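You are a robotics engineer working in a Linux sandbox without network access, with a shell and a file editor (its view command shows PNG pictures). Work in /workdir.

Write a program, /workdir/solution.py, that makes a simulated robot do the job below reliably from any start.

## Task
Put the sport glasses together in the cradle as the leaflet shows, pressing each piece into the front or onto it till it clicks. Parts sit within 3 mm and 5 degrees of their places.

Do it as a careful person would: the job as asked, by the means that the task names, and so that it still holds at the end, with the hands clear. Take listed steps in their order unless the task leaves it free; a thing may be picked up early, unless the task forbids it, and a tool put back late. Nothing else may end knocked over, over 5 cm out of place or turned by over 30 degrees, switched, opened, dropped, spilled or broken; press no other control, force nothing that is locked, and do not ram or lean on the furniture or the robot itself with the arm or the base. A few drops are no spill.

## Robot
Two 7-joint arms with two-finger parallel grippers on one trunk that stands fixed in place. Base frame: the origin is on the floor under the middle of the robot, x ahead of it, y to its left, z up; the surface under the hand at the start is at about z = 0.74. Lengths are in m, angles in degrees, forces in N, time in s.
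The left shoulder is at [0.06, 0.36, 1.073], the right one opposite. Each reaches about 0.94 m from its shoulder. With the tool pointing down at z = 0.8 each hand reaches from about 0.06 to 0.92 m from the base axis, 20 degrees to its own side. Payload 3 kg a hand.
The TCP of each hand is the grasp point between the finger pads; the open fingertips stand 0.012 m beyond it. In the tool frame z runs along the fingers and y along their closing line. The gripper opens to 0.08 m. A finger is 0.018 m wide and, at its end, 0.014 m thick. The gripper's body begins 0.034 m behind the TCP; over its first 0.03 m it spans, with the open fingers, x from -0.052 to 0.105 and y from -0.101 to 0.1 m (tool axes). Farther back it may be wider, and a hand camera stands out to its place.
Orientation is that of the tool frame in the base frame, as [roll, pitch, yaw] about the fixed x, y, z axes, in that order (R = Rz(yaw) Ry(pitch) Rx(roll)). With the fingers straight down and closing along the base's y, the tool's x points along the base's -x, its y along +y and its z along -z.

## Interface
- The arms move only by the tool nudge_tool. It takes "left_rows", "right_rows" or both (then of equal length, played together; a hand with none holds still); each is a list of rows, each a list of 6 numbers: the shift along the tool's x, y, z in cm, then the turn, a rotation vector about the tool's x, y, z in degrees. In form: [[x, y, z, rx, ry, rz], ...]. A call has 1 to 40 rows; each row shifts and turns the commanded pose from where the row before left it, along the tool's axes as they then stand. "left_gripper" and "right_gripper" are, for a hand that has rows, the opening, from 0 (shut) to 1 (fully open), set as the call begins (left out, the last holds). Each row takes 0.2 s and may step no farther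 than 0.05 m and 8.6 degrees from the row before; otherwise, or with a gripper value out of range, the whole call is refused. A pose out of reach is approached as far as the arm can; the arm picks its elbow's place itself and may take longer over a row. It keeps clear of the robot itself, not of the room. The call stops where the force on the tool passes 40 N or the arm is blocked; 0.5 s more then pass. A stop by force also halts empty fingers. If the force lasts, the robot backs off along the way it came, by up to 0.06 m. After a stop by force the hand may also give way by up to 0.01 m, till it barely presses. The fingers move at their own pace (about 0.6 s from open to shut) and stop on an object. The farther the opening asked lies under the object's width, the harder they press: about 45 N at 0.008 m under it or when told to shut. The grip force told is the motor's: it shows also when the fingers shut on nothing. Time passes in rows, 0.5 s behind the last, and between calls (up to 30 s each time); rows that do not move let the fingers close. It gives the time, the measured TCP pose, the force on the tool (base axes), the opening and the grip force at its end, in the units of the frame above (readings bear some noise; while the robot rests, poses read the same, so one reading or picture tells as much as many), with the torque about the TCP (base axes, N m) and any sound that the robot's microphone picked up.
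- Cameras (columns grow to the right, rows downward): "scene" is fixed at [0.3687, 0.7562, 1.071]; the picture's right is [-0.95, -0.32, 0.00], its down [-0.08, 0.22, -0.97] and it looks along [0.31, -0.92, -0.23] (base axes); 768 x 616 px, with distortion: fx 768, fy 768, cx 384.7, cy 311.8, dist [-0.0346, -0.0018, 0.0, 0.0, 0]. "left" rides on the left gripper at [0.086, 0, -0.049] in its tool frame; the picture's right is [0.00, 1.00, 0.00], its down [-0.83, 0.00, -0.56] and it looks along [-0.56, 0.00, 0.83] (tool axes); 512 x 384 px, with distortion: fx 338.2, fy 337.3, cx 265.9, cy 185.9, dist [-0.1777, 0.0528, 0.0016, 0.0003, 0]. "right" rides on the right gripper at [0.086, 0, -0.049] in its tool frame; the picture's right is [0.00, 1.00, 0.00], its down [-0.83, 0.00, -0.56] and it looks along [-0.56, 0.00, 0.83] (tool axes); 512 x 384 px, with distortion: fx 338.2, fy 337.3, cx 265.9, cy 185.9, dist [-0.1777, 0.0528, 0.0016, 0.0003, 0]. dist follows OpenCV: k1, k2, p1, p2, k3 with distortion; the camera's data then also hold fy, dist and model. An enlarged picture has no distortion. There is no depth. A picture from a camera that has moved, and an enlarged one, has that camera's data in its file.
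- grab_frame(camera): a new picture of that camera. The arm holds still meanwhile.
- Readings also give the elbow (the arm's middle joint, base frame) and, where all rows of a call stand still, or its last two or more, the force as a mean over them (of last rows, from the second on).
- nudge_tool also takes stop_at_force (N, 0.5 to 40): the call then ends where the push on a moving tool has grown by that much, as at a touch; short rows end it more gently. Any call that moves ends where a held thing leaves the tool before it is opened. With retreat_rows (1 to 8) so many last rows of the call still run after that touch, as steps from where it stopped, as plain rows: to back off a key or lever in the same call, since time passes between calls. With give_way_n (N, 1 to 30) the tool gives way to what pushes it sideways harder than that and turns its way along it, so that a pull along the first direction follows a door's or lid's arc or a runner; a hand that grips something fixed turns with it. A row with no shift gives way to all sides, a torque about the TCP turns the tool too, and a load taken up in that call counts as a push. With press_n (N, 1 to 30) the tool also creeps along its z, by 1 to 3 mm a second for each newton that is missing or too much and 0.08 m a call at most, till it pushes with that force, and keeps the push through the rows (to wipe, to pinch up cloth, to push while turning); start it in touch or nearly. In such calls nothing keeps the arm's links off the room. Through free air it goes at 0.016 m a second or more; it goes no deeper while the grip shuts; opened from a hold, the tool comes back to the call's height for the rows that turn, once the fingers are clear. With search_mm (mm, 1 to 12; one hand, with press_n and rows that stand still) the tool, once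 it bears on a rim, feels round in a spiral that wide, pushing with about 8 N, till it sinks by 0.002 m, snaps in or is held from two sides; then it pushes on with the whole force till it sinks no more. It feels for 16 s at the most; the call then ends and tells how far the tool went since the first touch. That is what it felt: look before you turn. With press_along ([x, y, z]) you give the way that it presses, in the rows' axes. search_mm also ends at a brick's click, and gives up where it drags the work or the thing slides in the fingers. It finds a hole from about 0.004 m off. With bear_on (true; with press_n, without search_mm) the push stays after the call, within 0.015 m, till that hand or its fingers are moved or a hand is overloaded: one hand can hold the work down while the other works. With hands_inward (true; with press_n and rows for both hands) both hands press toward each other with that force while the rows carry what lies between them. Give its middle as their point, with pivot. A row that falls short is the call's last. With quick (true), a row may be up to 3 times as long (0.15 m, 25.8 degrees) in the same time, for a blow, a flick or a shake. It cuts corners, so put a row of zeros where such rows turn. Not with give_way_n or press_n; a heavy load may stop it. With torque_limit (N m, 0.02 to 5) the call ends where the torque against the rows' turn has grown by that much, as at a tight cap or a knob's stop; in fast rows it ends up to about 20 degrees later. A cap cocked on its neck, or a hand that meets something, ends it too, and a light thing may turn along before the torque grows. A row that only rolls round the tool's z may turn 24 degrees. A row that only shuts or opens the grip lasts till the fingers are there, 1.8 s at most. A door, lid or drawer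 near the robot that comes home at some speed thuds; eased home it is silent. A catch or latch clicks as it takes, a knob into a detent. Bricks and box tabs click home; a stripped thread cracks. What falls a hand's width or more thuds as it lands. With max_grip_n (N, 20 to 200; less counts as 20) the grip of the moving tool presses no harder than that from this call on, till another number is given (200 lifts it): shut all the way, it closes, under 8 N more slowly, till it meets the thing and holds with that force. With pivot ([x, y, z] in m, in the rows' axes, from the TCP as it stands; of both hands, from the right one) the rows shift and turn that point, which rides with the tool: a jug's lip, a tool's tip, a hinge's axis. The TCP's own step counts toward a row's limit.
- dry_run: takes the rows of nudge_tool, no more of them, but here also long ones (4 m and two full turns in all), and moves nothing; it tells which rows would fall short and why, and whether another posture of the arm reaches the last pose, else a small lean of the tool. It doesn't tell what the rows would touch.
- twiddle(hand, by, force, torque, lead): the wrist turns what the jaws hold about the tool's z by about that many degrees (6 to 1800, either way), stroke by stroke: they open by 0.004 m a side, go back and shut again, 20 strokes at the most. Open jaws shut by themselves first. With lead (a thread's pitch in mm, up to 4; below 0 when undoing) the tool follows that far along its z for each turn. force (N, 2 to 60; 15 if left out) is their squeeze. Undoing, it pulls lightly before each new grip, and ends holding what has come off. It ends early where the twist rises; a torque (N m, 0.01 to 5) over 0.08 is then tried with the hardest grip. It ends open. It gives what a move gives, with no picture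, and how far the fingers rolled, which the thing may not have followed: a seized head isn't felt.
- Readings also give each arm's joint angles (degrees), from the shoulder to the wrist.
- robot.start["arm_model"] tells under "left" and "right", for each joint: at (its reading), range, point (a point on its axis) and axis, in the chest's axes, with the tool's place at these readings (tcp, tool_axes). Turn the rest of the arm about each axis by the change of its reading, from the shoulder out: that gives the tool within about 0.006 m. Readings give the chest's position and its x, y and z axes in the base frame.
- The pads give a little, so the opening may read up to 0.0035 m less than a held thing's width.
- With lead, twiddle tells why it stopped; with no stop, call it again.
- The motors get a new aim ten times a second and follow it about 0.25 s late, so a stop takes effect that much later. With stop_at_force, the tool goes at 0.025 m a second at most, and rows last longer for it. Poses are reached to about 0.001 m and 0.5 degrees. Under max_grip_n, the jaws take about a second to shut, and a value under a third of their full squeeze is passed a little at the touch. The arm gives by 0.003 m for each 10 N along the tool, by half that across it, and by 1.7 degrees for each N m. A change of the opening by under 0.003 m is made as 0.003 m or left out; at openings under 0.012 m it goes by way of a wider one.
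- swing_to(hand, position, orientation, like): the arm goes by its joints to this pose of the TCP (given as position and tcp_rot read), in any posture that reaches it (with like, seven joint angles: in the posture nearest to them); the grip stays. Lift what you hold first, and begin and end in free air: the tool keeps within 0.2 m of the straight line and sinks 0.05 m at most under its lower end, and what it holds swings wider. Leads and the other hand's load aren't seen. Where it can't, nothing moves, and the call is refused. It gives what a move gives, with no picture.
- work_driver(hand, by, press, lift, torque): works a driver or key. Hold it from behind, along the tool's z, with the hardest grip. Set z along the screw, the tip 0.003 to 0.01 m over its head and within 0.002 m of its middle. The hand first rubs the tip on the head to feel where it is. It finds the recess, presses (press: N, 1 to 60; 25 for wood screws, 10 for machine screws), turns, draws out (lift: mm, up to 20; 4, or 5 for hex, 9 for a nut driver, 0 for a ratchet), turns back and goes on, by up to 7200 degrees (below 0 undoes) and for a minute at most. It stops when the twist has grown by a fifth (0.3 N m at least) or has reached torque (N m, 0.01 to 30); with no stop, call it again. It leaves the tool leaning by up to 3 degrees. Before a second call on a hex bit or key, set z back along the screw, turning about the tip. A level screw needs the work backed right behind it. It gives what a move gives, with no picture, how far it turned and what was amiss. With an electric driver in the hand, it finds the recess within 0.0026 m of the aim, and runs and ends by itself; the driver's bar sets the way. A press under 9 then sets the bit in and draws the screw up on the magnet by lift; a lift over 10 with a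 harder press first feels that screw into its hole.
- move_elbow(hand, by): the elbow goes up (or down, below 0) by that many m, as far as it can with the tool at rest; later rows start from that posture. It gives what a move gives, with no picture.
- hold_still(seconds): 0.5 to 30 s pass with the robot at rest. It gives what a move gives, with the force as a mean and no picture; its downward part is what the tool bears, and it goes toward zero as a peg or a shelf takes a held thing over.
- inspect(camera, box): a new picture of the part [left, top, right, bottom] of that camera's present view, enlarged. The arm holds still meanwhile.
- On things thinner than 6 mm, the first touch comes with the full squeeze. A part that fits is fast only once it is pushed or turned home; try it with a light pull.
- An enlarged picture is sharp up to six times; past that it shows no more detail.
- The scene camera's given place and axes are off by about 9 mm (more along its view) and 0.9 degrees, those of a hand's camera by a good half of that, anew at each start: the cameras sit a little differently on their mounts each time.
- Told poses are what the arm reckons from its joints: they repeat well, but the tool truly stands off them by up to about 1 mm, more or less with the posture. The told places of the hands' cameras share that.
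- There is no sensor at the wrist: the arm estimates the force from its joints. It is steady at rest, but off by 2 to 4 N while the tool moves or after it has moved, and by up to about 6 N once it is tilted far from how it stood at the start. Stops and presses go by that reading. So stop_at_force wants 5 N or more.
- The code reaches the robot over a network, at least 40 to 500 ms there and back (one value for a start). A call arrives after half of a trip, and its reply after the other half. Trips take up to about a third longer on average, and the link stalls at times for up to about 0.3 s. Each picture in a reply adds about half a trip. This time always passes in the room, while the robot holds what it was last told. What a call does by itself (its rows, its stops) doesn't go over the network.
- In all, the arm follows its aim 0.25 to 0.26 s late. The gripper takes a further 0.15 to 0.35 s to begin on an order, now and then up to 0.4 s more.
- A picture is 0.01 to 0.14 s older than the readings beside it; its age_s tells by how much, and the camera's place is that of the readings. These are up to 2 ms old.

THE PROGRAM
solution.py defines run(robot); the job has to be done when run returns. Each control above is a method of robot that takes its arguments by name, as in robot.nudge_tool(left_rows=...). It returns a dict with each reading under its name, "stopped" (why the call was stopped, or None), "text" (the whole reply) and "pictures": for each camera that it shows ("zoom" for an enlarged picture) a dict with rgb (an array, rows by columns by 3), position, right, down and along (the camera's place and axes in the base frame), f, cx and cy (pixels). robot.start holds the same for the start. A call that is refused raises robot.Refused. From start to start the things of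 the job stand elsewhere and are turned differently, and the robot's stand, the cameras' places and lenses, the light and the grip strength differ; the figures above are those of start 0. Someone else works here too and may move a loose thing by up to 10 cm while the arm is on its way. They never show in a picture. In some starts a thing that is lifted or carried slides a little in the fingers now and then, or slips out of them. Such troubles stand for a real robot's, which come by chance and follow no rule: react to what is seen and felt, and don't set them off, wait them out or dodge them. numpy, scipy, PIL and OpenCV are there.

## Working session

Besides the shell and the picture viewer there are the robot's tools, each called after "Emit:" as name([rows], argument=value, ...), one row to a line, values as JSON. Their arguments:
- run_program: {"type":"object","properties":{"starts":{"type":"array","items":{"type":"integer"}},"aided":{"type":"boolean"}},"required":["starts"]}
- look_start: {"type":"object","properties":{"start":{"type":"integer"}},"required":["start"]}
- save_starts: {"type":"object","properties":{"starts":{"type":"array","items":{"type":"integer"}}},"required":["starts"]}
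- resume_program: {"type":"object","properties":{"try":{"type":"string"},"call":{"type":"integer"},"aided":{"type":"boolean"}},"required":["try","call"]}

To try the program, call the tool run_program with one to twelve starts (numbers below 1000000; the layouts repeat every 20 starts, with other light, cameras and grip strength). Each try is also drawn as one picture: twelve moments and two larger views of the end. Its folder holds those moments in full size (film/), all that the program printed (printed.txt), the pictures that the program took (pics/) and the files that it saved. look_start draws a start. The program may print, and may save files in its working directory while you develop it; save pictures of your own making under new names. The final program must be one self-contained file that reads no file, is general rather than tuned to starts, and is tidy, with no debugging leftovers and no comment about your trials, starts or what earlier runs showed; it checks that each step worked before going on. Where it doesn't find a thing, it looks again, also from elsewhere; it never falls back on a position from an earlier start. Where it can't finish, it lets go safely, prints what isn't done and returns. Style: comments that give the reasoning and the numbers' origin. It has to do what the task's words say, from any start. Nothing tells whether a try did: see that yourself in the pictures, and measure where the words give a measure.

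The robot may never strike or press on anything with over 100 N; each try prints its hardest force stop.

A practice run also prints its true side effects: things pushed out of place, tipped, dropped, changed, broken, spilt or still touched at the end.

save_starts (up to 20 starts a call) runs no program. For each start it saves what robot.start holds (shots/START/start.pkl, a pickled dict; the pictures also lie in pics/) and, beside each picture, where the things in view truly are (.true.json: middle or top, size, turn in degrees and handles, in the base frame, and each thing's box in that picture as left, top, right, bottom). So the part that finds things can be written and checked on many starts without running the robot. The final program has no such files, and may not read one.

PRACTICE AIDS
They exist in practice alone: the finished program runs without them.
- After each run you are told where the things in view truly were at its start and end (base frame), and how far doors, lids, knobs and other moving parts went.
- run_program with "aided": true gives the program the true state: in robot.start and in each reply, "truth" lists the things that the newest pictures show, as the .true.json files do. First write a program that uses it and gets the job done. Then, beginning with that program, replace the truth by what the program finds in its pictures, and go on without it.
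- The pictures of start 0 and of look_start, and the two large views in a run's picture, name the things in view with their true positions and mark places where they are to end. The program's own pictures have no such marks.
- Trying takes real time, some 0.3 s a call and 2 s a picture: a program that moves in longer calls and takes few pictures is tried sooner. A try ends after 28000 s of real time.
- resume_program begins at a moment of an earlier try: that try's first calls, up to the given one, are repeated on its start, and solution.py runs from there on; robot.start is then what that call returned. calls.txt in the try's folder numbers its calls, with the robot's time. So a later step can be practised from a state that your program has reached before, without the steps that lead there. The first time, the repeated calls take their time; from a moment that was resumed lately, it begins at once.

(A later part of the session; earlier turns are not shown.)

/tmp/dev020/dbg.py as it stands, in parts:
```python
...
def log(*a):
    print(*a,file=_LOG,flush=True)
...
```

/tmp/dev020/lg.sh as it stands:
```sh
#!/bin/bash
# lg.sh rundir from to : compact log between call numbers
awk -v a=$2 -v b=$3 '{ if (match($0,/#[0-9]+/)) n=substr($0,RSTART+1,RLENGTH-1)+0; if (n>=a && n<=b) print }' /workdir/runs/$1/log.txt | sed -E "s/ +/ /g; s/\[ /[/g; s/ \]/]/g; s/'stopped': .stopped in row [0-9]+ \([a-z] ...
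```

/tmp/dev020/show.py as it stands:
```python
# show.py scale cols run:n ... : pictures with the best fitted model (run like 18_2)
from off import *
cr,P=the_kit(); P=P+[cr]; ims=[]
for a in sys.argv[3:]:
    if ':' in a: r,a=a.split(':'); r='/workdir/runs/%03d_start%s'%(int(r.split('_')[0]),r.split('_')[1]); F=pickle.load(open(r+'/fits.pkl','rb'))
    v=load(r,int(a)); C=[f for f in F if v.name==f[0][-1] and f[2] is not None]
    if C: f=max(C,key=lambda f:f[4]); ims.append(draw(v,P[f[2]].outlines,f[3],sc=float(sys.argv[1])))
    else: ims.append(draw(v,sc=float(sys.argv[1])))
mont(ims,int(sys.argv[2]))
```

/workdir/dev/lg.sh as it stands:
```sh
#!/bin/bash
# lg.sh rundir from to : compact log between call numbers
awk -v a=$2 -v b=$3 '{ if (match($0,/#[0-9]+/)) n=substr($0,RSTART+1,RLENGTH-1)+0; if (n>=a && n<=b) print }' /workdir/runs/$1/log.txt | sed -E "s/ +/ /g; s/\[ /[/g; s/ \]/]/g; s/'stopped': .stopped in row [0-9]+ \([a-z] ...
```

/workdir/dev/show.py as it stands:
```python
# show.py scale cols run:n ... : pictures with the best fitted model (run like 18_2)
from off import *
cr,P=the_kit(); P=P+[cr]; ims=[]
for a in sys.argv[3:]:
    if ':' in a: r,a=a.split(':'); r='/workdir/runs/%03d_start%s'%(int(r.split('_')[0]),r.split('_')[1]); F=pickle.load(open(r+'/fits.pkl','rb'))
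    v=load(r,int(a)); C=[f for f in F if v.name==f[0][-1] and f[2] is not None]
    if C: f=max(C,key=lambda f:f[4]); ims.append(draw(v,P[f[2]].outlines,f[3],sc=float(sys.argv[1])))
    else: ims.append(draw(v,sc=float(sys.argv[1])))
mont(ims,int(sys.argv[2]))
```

```bash
cd /workdir; grep -h "fit sight_post" runs/022_*/log.txt | sed -E "s/ +/ /g; s/fit sight_post//" | cut -c1-130 | awk '{print}' | head -40; grep "PLAN" runs/022_start8/log.txt | tail -9 | head -4 | cut -c1-170
```

```text
  ['p0900', 'p0902'] [-69.44 21.62 18.5 0. 0. 0.77] by [ 0.5 -0.1 0.1 0. 0. 0. ] share 0.86
  ['p0938', 'p0940'] [71.54 23.52 18.5 0. 0. 0.77] by [ 0.53 0.87 -1.31 0. 0. 0. ] share 0.82
  ['p0890', 'p0892'] [-70.32 21.49 18.5 0. 0. -0.83] by [-1.12 1.32 -0.69 0. 0. 0. ] share 0.87
  ['p0973', 'p0975'] [70.67 19.45 18.5 0. 0. -0.83] by [ 0.42 -0.44 -1.08 0. 0. 0. ] share 0.76
  ['p0833', 'p0835'] [-69.82 19.68 18.5 0. 0. 0.86] by [-0.51 1.88 -0.37 0. 0. 0. ] share 0.90
  ['p0874', 'p0876'] [71.16 21.8 18.5 0. 0. 0.86] by [ 0.16 -0.35 -1.52 0. 0. 0. ] share 0.88
  ['p0843', 'p0845'] [-70.28 23.9 18.5 0. 0. -2.67] by [0.87 1.43 0.1 0. 0. 0. ] share 0.88
  ['p0882', 'p0884'] [70.56 17.32 18.5 0. 0. -2.67] by [ 1.78 1.44 -1.2 0. 0. 0. ] share 0.85
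  ['p0940', 'p0942'] [-70.01 19.4 18.5 0. 0. 1.33] by [-2.3 1.61 -0.98 0. 0. 0. ] share 0.89
  ['p1015', 'p1017'] [70.95 22.67 18.5 0. 0. 1.33] by [-0.48 -0.36 -2.1 0. 0. 0. ] share 0.87
  ['p0790', 'p0792'] [-70.54 21.28 18.5 0. 0. -0.72] by [-0.24 1. -0.36 0. 0. 0. ] share 0.88
  ['p0867', 'p0869'] [70.45 19.5 18.5 0. 0. -0.72] by [ 1.21 1.99 -2.24 0. 0. 0. ] share 0.87
  ['p0873', 'p0875'] [-70.32 19.71 18.5 0. 0. 1.22] by [-1.78 0.93 0.61 0. 0. 0. ] share 0.84
  ['p0948', 'p0950'] [70.65 22.71 18.5 0. 0. 1.22] by [-0.11 -1.97 -2.03 0. 0. 0. ] share 0.93
  ['p0795', 'p0797'] [-70.5 22.16 18.5 0. 0. -0.97] by [-0.88 2.22 -0.27 0. 0. 0. ] share 0.89
  ['p0872', 'p0874'] [70.48 19.77 18.5 0. 0. -0.97] by [ 0.25 -0.48 -0.86 0. 0. 0. ] share 0.82
  ['p0832', 'p0834'] [-71.41 19.51 18.5 0. 0. 0.68] by [-1.16 1.87 -0.38 0. 0. 0. ] share 0.78
  ['p0909', 'p0911'] [69.58 21.18 18.5 0. 0. 0.68] by [-0.37 -1.99 -1.01 0. 0. 0. ] share 0.71
  ['p0848', 'p0850'] [-70.11 22.12 18.5 0. 0. -1.18] by [-0.7 -0.19 -0.17 0. 0. 0. ] share 0.90
  ['p0924', 'p0926'] [70.86 19.22 18.5 0. 0. -1.18] by [-0.06 1.65 -1.97 0. 0. 0. ] share 0.82
  ['p0951', 'p0953'] [-69.36 23.3 18.5 0. 0. 0.16] by [-0.67 0.73 -0.37 0. 0. 0. ] share 0.76
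  ['p1027', 'p1029'] [71.64 23.7 18.5 0. 0. 0.16] by [0. 0. 0. 0. 0. 0.] share 0.00
  ['p1052', 'p1054'] [71.35 23.51 18.5 0. 0. -0.2 ] by [0. 0. 0. 0. 0. 0.] share 0.00
  ['p1083', 'p1085'] [71.05 23.94 18.5 0. 0. -0.21] by [0. 0. 0. 0. 0. 0.] share 0.00
  ['p1108', 'p1110'] [71.38 23.42 18.5 0. 0. -0.19] by [0. 0. 0. 0. 0. 0.] share 0.00
  ['p1139', 'p1141'] [71.32 23.57 18.5 0. 0. -0.11] by [0. 0. 0. 0. 0. 0.] share 0.00
  ['p1164', 'p1166'] [71.5 23.65 18.5 0. 0. -0.23] by [0. 0. 0. 0. 0. 0.] share 0.00
  ['p1195', 'p1197'] [70.83 23.52 18.5 0. 0. -0.14] by [0. 0. 0. 0. 0. 0.] share 0.00
  ['p1220', 'p1222'] [71.36 23.36 18.5 0. 0. -0.14] by [0. 0. 0. 0. 0. 0.] share 0.00
  ['p1251', 'p1253'] [70.87 23.76 18.5 0. 0. -0.23] by [0. 0. 0. 0. 0. 0.] share 0.00
  ['p1276', 'p1278'] [71.42 23.62 18.5 0. 0. -0.23] by [0. 0. 0. 0. 0. 0.] share 0.00
  ['p1307', 'p1309'] [71.35 23.19 18.5 0. 0. -0.19] by [0. 0. 0. 0. 0. 0.] share 0.00
  ['p1332', 'p1334'] [71.76 23.59 18.5 0. 0. -0.15] by [0. 0. 0. 0. 0. 0.] share 0.00
  ['p1363', 'p1365'] [70.57 23.79 18.5 0. 0. -0.21] by [0. 0. 0. 0. 0. 0.] share 0.00
PLAN #811 temple l [149.  89. 125.   0.  -5.   0.] -> [-64.  14. 139.   1.  -5.   0.] G [  6.9  -6.3 122.5] w 3.5 15.5 True dry 1 1.5s
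PLAN #815 temple l [157.  84. 124.   0.  -7.  -3.] -> [-64.  14. 139.   1.  -5.   0.] G [  6.9  -6.3 122.5] w 3.5 15.5 True dry 1 1.1s
PLAN #846 temple r [221.  90. 125.   0.   5.   0.] -> [ 65.  18. 139.   1.   5.   0.] G [ -6.9  -5.7 122.5] w 3.5 15.5 True dry 1 1.1s
PLAN #854 temple r [215.  88. 124.  -0.   4.   3.] -> [ 65.  18. 139.   1.   5.   0.] G [ -6.9  -5.7 122.5] w 3.5 15.5 True dry 1 1.2s
```

```bash
cd /workdir/dev; ./lg.sh 022_start10 194 196 150 | grep fit; grep "PLAN" ../runs/022_start8/log.txt | tail -3 | cut -c1-170; ./lg.sh 022_start8 1018 1032 150; OMP_NUM_THREADS=1 python3 show.py 0.6 3 22_8:1023 1027 1029 22_10:195 198 239
```

```text
 fit check_hold p0195 by [-5.3 0.09 -0.05 -0.18 -0.18 -0.57] share 0.86
 fit check_hold p0195 by [-6.65 0.12 -0.18 0.09 -1.19 0.66] share 0.67
 fit check_hold p0195 by [-6.97 0.3 -0.23 -0.48 -1.29 0.45] share 0.75
 fit check_hold p0195 by [-6.69 0.31 -0.07 -0.45 -1.04 0.7] share 0.67
 fit check_hold p0195 by [-4.45 -0.07 -0.37 -0.05 1.32 -0.74] share 0.48
 fit check_hold p0195 by [-5.64 0.26 0.84 -0.14 -2.73 -0.94] share 0.89
 fit check_hold p0195 by [-5.78 0.26 0.74 -0.16 -2.69 -0.84] share 0.89
 fit check_hold p0195 by [-5.72 0.25 0.78 -0.13 -2.72 -0.9] share 0.89
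PLAN #927 ear grip l [  -0. -161.   15. -180.   50.    0.] -> [-73.  17. 145. -90. -40.   0.] G [10.8  0.   5.9] w 12.0 24.0 True dry 1 2.7s
PLAN #966 ear grip r [237. 190.   6.  34. -20.   0.] -> [ -80. -156.   15.    0.  -20.    0.] G [10.7 -1.2  0. ] w 30.0 42.0 False dry 2 8.6s
PLAN #1005 ear grip r [ -87. -157.   15.   90.   40.    0.] -> [ 76.  18. 145.  90. -50.   0.] G [-11.2   0.    6.1] w 12.0 24.0 True dry 1 1.6s
 #1018 r jaws 1 to [-85.86 -157.06 14.79 90.36 39.8 0.09] err [0 0 -0.] F [-2.8 0.4 0.7] w 11.3 29.5 
 #1019 r touch 10 to [-85.86 -157.06 34.79 90.36 39.8 0.09] err [0.1 0.1 0.] F [-2.9 1.3 -2.8] w 11.3 29.4 f10.0 
 #1020 r move 4 to [-85.86 -157.06 59.79 90.36 39.8 0.09] err [0.4 -0.3 0.2] F [-2.4 0.6 -2.] w 11.3 30.0 
< pick True [-80.06 -156.77 4.2 127.15 0.29 -127.15] 
> insert ear grip #1020
> check_hold ear grip #1020
 #1022 r move 16 to [75.56 -69.97 192.3 90.16 -50 0.] err [0.9 -0.3 0.4] F [-1.1 -2 -0.6] w 11.3 29.9 
 pic p1023 right check_hold
 fit check_hold p1023 by [-0.03 0.07 0.41 0.03 0.01 -0.01] share 1.00
 fit check_hold p1023 by [-0.03 0.07 0.4 0.03 0.01 -0.01] share 1.00
 fit check_hold p1023 by [-0.03 0.07 0.4 0.04 0.01 -0.01] share 1.00
 fit check_hold p1023 by [-0.03 0.07 0.4 0.03 0.01 -0.01] share 1.00
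 fit check_hold p1023 by [-2.01 -0.04 1.01 -0.05 2.68 0.03] share 1.00
 fit check_hold p1023 by [-1.99 -0.03 1.01 0.03 2.47 0.04] share 1.00
 fit check_hold p1023 by [-2.17 -0.05 1.05 -0.03 2.6 0.06] share 1.00
 fit check_hold p1023 by [-2.02 -0.03 1 -0.1 2.74 0.03] share 1.00
< check_hold None [-80.06 -156.77 4.2 127.15 0.29 -127.15] TRUE-est [-0.2 0.2 -0.5] tilt 0 yaw 0
 #1025 r move 6 to [75.59 17.65 191.9 90.17 -49.99 -0.04] err [0.9 -0.2 -0.6] F [0.3 0.2 -1.9] w 11.3 30.1 
> sight_post ear grip #1025
 #1026 r move 4 to [75.68 62.58 206.72 90.16 -49.96 -0.03] err [0.4 -0.3 -0.1] F [-0.2 -0.8 -1.6] w 11.3 30.3 
 pic p1027 right sight_post
 #1028 r move 4 to [75.94 -27.42 206.76 90.16 -49.96 -0.03] err [0.8 -0.7 -0.5] F [0 0.7 -1.2] w 11.3 29.4 
 pic p1029 right sight_post
 fit sight_post ['p1027', 'p1029'] [71.64 23.7 18.5 0 0 0.16] by [0 0 0 0 0 0.] share 0.00
<! sight_post Trouble("the temple's end was not seen")
<! insert Trouble("the temple's end was not seen")
> recover ear grip #1029
 #1030 r recover 3 to [76.09 -27.56 206.67 90.14 -49.95 -0.02] err [0.6 -0.5 -0.4] F [-0.1 0.8 -1.2] w 11.3 30.2 
< recover None [-80.06 -156.77 4.2 127.15 0.29 -127.15] 
> survey ear grip #1030
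 #1032 r move 20 to [39.46 -190.35 405.79 0 10 0.] err [0.4 0.2 0.8] F [-1.1 -0.6 -1.5] w 11.3 30.0 
 pic p1033 right survey
 pic p1034 right survey
 pic p1035 right surveyTraceback (most recent call last):
  File "/workdir/dev/show.py", line 6, in <module>
    v=load(r,int(a)); C=[f for f in F if v.name==f[0][-1] and f[2] is not None]
  File "/workdir/dev/off.py", line 14, in load
    b=rundir(run)+'/p%04d'%n; d=pickle.load(open(b+'.pkl','rb'))
                                            ~~~~^^^^^^^^^^^^^^^
FileNotFoundError: [Errno 2] No such file or directory: '/workdir/runs/022_start10/p0239.pkl'
```

View /workdir/v/m.png

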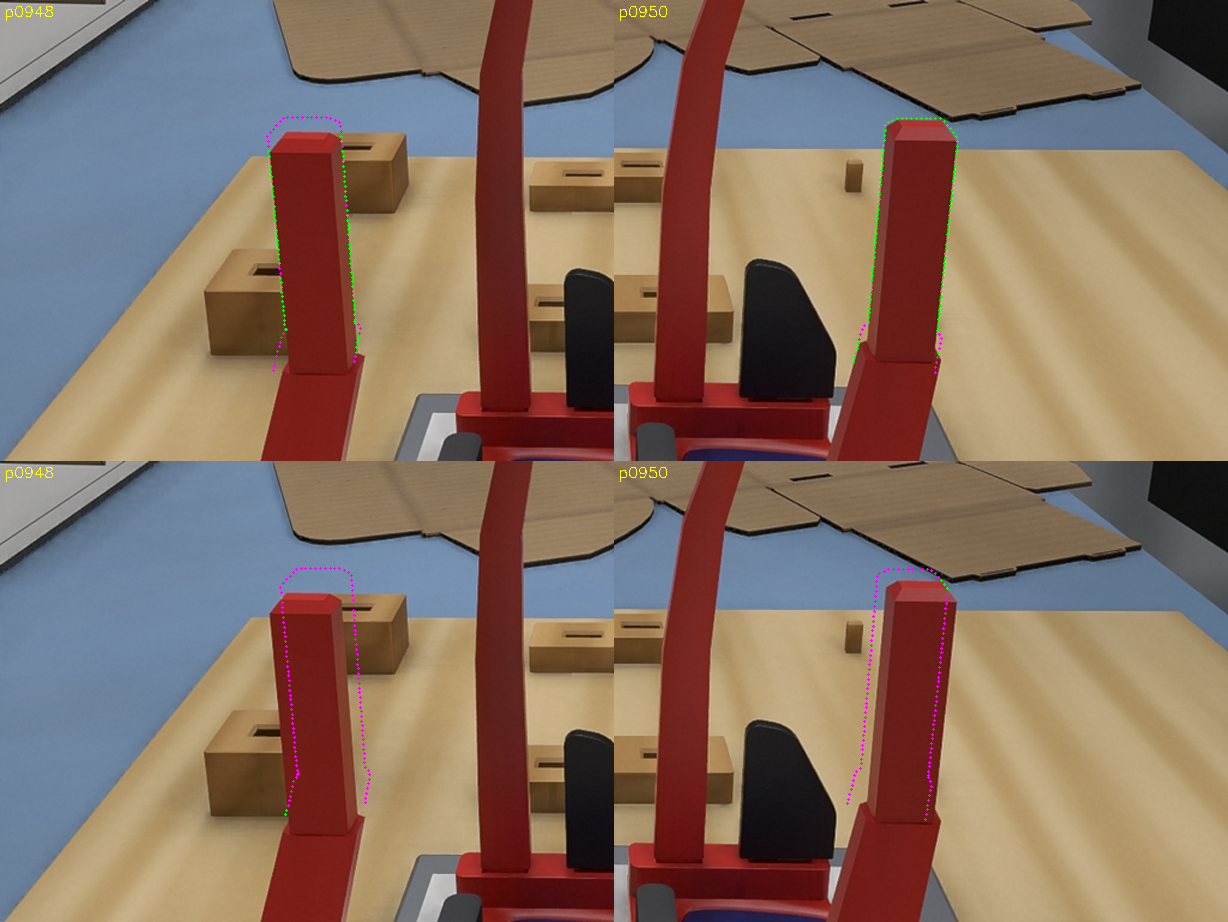

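```bash
cd /workdir/dev; ls ../runs/022_start10/p02[3-9]*.png | tr '\n' ' '; N=$(ls ../runs/022_start10/p02[3-9]*.png | head -1 | sed -E 's/.*p0([0-9]+).png/\1/'); OMP_NUM_THREADS=1 python3 show.py 0.9 3 22_8:1023 1027 1029 22_10:195 198 $N
```

```text
../runs/022_start10/p0240.png ../runs/022_start10/p0244.png ../runs/022_start10/p0250.png ../runs/022_start10/p0259.png ../runs/022_start10/p0273.png ../runs/022_start10/p0277.png ../runs/022_start10/p0281.png 
```

View /workdir/v/m.png

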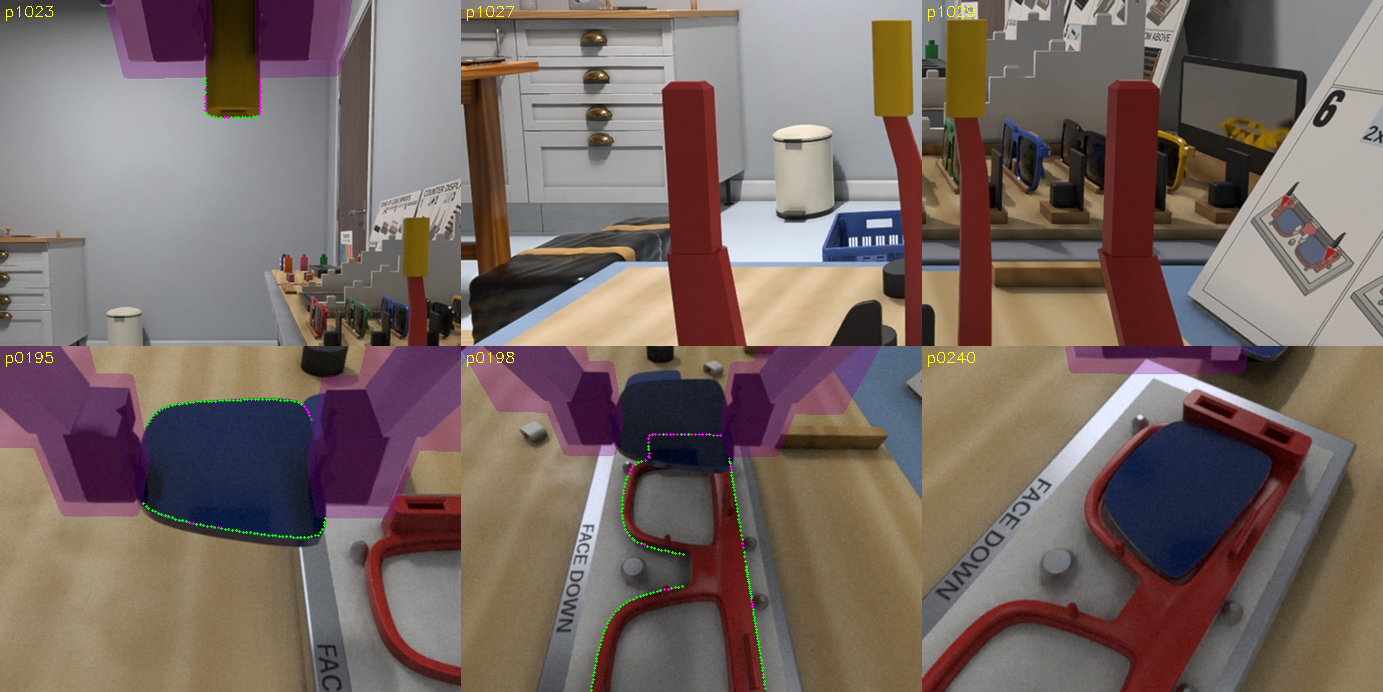

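```bash
cd /workdir; dev/lg.sh 022_start10 250 283 150 | grep -v "fit check\|pic p\| move " | head -24; for r in runs/02[02]_*; do awk '/^> lay_in lens/{l=1} l&&/^SEAT/{split($0,a,/[][ ]+/)} /^> press_lens/{p=1;n=0;s=""} p&&/ touch /{gsub(/[][]/," "); s=s" "sprintf("%.1f",$9+$16-29.8) (/snap/?"*":"")} p&&/rub_in [0-9]/{s=s" r"} /^< press_lens/{printf "%s |",s;p=0}' $r/log.txt; echo; done
```

```text
 dry #252 {'stopped': None, 'right hand would fall short': 'row 2, 3, 4, 5, 6, 7, 8 (row 2: the arm would meet the other arm; short by 0.028 m and 4.0
PLAN #250 lens r [-51 4 34 90 40 0.] -> [-5 -148 15 37 40 0.] G [-10.2 -1.1 13.3] w None 53.0 False dry 2 6.1s
> pick lens #252
> park #252
< park None 
 #257 r go 3 to [400.3 -249.75 449.95 -0.03 0.04 0.01] err [0.5 0.2 0.] F [-0.6 2.8 3.4] w 52.4 0.1 
> check lens #258
< check True [-42.03 3.81 19.69 1.13 5.3 -8.34] TRUE-est [0.4 0.1 -0.6] tilt 6 yaw -8
 #263 r touch 5 to [-50.95 3.76 33.58 89.65 40 -0.01] err [-0.1 0 0.7] F [-1 0.6 1.8] w 52.4 0.0 f5.0 
 #264 r jaws 4 to [-50.95 3.76 33.58 89.65 40 -0.01] err [0 -0.2 1.1] F [-1 -0.8 3.3] w 0.0 8.7 {'max_grip_n': 20} 
 #265 r jaws 1 to [-50.95 3.76 33.58 89.65 40 -0.01] err [0 -0.2 1.1] F [-1 -0.7 3.3] w 0.0 9.0 
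 #266 r jaws 4 to [-50.95 3.76 33.58 89.65 40 -0.01] err [0.3 -0.3 0.6] F [0 1.7 0.8] w 52.9 0.1 
 #267 r jaws 1 to [-50.95 3.76 33.58 89.65 40 -0.01] err [0.3 -0.3 0.6] F [0 1.7 0.7] w 52.9 0.1 
<! pick Trouble('the jaws missed the lens')
> recover #267
 #268 r recover 3 to [-50.95 3.76 33.58 89.65 40 -0.01] err [0.3 -0.3 0.6] F [0 1.6 0.7] w 52.9 0.4 
 #269 r recover 4 to [-50.95 3.76 68.58 89.65 40 -0.01] err [0.3 -0.4 0.7] F [0.7 1.8 0.5] w 52.9 0.0 
< recover None 
> measure lens #269
< measure True [-37.99 -1.22 18.53 0 0 0.88] TRUE-est [-0.3 0.3 -0.4] tilt 0 yaw 1
> recover #281
 #282 r recover 3 to [-62.22 -27.28 94.53 -30 -17.96 -0.05] err [0.3 -0.4 0.7] F [-1 1.3 2.6] w 52.9 0.1 
< recover None 
> recover #282
 1.9 0.5* | 2.1 0.7* |
 1.9 0.8* | 2.1 0.7* |
 2.0 0.6* | 2.2 1.0* |
 2.1 1.0* | 2.3 1.0* |
 1.9 0.8* | 2.3 1.3* |
 1.9 0.7* | 2.1 0.9* |
 2.2 1.0* | 2.2 0.9* |
 4.0 2.2* | 2.2 0.9* |
 3.2 3.1 3.1 3.0 r r r r r r r r 3.0 2.9 2.9 |
 2.2 2.2 0.9* | 2.2 1.9 0.8* |
 1.9 1.9 0.7* | 2.1 2.0 0.7* |
 1.3 1.3 0.3* | 1.5 1.5 0.5* |
 2.1 2.0 0.9* | 2.1 2.0 0.9* |
 1.9 1.9 0.8* | 2.0 2.0 0.4* |
 1.7 1.7 0.6* | 2.0 0.9* |
 2.0 1.8 0.6* | 2.0 1.8 0.8* |
 2.3 2.2 1.0* | 2.1 1.9 0.6* |
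 2.3 2.3 1.0* | 2.3 2.3 1.0* |
 2.1 2.1 0.8* | 2.4 2.5 1.1* |
 2.2 2.1 1.1* | 1.9 1.9 0.7* |
```

```bash
cd /workdir/runs; grep -n "^> park" 022_start8/log.txt | tail -14 | head -4; awk '$1>=1054 && $1<=1082' 022_start8/joints.txt; grep swing 022_*/calls.txt | wc -l; grep -c SWING 022_*/log.txt | tr '\n' ' '
```

```text
1344:> park  #968
1478:> park ear grip #1055
1494:> park ear grip #1069
1590:> park ear grip #1111
1055 -1 -113.6 -21.3 138.2 121.2 87.1 53.9 -122.6 484.0 39.0 8 75.0 -27.0 206.0 90.0 -50.0 -0.0
1057 -1 -127.8 60.4 153.8 141.7 -22.5 95.4 38.5 384.0 57.0 -55 400.0 -250.0 450.0 -0.0 -0.0 -0.0
1060 -1 -88.2 2.9 135.1 107.5 5.7 81.1 48.0 550.0 57.0 -96 39.0 -190.0 406.0 0.0 10.0 -0.0
1065 -1 -104.7 -21.9 132.4 83.1 21.3 91.2 29.3 633.0 57.0 -86 40.0 -60.0 405.0 0.0 10.0 0.0
1071 -1 -119.5 63.8 150.2 140.9 -26.7 98.7 44.2 384.0 57.0 -55 400.0 -250.0 450.0 -0.0 0.0 0.0
1075 -1 -21.5 31.9 64.1 110.1 -33.4 59.7 -0.6 533.0 46.0 -23 77.0 -43.0 230.0 60.0 0.0 -0.0
1078 -1 -47.6 62.5 73.8 133.0 -44.5 12.9 -39.4 451.0 37.0 5 75.0 -70.0 192.0 90.0 -50.0 -0.0
1081 -1 -43.1 71.0 74.6 116.8 -42.0 24.3 -46.6 522.0 40.0 10 75.0 18.0 192.0 90.0 -50.0 -0.0
1082 -1 -40.1 73.0 76.1 107.8 -39.0 30.5 -50.1 558.0 42.0 12 76.0 63.0 206.0 90.0 -50.0 -0.0
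42
022_start10/log.txt:1 022_start11/log.txt:2 022_start12/log.txt:7 022_start14/log.txt:3 022_start15/log.txt:3 022_start16/log.txt:2 022_start17/log.txt:4 022_start19/log.txt:5 022_start22/log.txt:6 022_start4/log.txt:5 022_start7/log.txt:3 022_start8/log.txt:1 
```

```bash
cd /workdir/runs; cat > /workdir/dev/slides.py <<'E'
import sys,re,numpy as np
for run in sys.argv[1:]:
    out=[]
    for l in open(run+'/log.txt'):
        if l.startswith('> check_hold'): name=l[13:].strip(); F=[]
        m=re.match(r"\s+fit check_hold .* by \[(.*?)\] share (.*)",l)
        if m: F.append((float(m.group(2))-0.2*(len(F)>3)-0.01*np.linalg.norm(np.array(m.group(1).split(),float)[:3]),np.array(m.group(1).split(),float)))
        if l.startswith('< check_hold'):
            s,by=max(F,key=lambda f:f[0]); m=re.search(r'TRUE-est \[(.*?)\]',l); e=np.array(m.group(1).split(),float) if m else np.zeros(3)
            if np.linalg.norm(by[:3])>(2 if 'temple' not in name else 6) or np.abs(e).max()>1.6 or s<0.6: out.append('%s s%.2f by%s err%s'%(name,s,by[:3].round().astype(int),e.round().astype(int)))
    print(run[-12:],*out,sep=' | ')
E
python3 /workdir/dev/slides.py 020_* 022_* | sed -E 's/ +/ /g' | cut -c1-420
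```

```text
020_start0 | side shield #670 s0.93 by[0 0 1] err[ 0 2 -2] | temple #816 s0.97 by[-1 1 0] err[ 0 2 -6] | temple #839 s0.92 by[ 0 -8 0] err[ 1 0 -2]
020_start1 | temple #755 s0.97 by[-1 2 0] err[ 2 2 -2]
020_start13 | temple #843 s0.94 by[0 6 0] err[ 0 1 -2] | temple #878 s0.92 by[0 3 0] err[ 0 1 -2]
020_start3
020_start4 | front #171 s0.78 by[ 0 -1 2] err[ 0 2 -1] | nose pad #498 s0.92 by[0 0 1] err[-2 0 -1] | temple #818 s0.94 by[0 6 0] err[0 2 0] | temple #853 s0.94 by[1 5 0] err[0 2 0] | ear grip #987 s0.66 by[4 0 5] err[-3 -1 0] | ear grip #1131 s0.75 by[ 0 -4 -3] err[ 0 3 -3] | ear grip #1141 s0.99 by[ 0 0 -1] err[ 0 2 -4]
020_start5
020_start6 | front #143 s0.81 by[0 0 1] err[0 2 0] | temple #637 s0.99 by[0 1 0] err[0 2 0]
020_start7 | lens #176 s0.91 by[3 0 0] err[0 0 0] | side shield #636 s0.99 by[ 0 0 -1] err[ 0 -2 1]
022_start10 | lens #192 s0.81 by[-5 0 0] err[-1 0 0]
022_start11 | temple #824 s0.99 by[ 0 -1 0] err[0 2 0]
022_start12 | lens #205 s0.96 by[0 0 0] err[2 0 0] | lens #246 s0.90 by[0 0 0] err[ 2 -1 -1] | brow pad #508 s0.99 by[0 0 1] err[ 3 0 -1] | temple #776 s0.96 by[0 2 0] err[0 2 0]
022_start14 | lens #204 s0.93 by[0 0 0] err[ 2 0 -1] | side shield #612 s0.98 by[ 0 0 -1] err[ 0 0 -2] | temple #715 s0.98 by[ 0 -1 0] err[ 0 2 -2]
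022_start15 | temple #730 s0.96 by[ 0 -3 0] err[ 0 3 -1] | temple #765 s0.98 by[0 1 0] err[ 0 3 -1]
022_start16 | front #140 s0.85 by[0 0 0] err[0 2 0]
022_start17 | temple #673 s0.98 by[ 0 -1 0] err[ 1 2 -1]
022_start19 | ear grip #941 s0.99 by[0 0 0] err[0 0 2]
022_start22
022_start4 | temple #714 s0.92 by[0 6 1] err[ 0 1 -1] | temple #751 s0.89 by[0 7 1] err[ 0 1 -1]
022_start7 | temple #770 s0.97 by[ 0 -1 0] err[0 2 0]
022_start8 | front #136 s0.77 by[ 0 -1 1] err[0 2 0] | side shield #757 s0.94 by[ 0 0 -1] err[-1 2 -1] | temple #827 s0.97 by[ 0 -1 0] err[ 0 3 -1]
```

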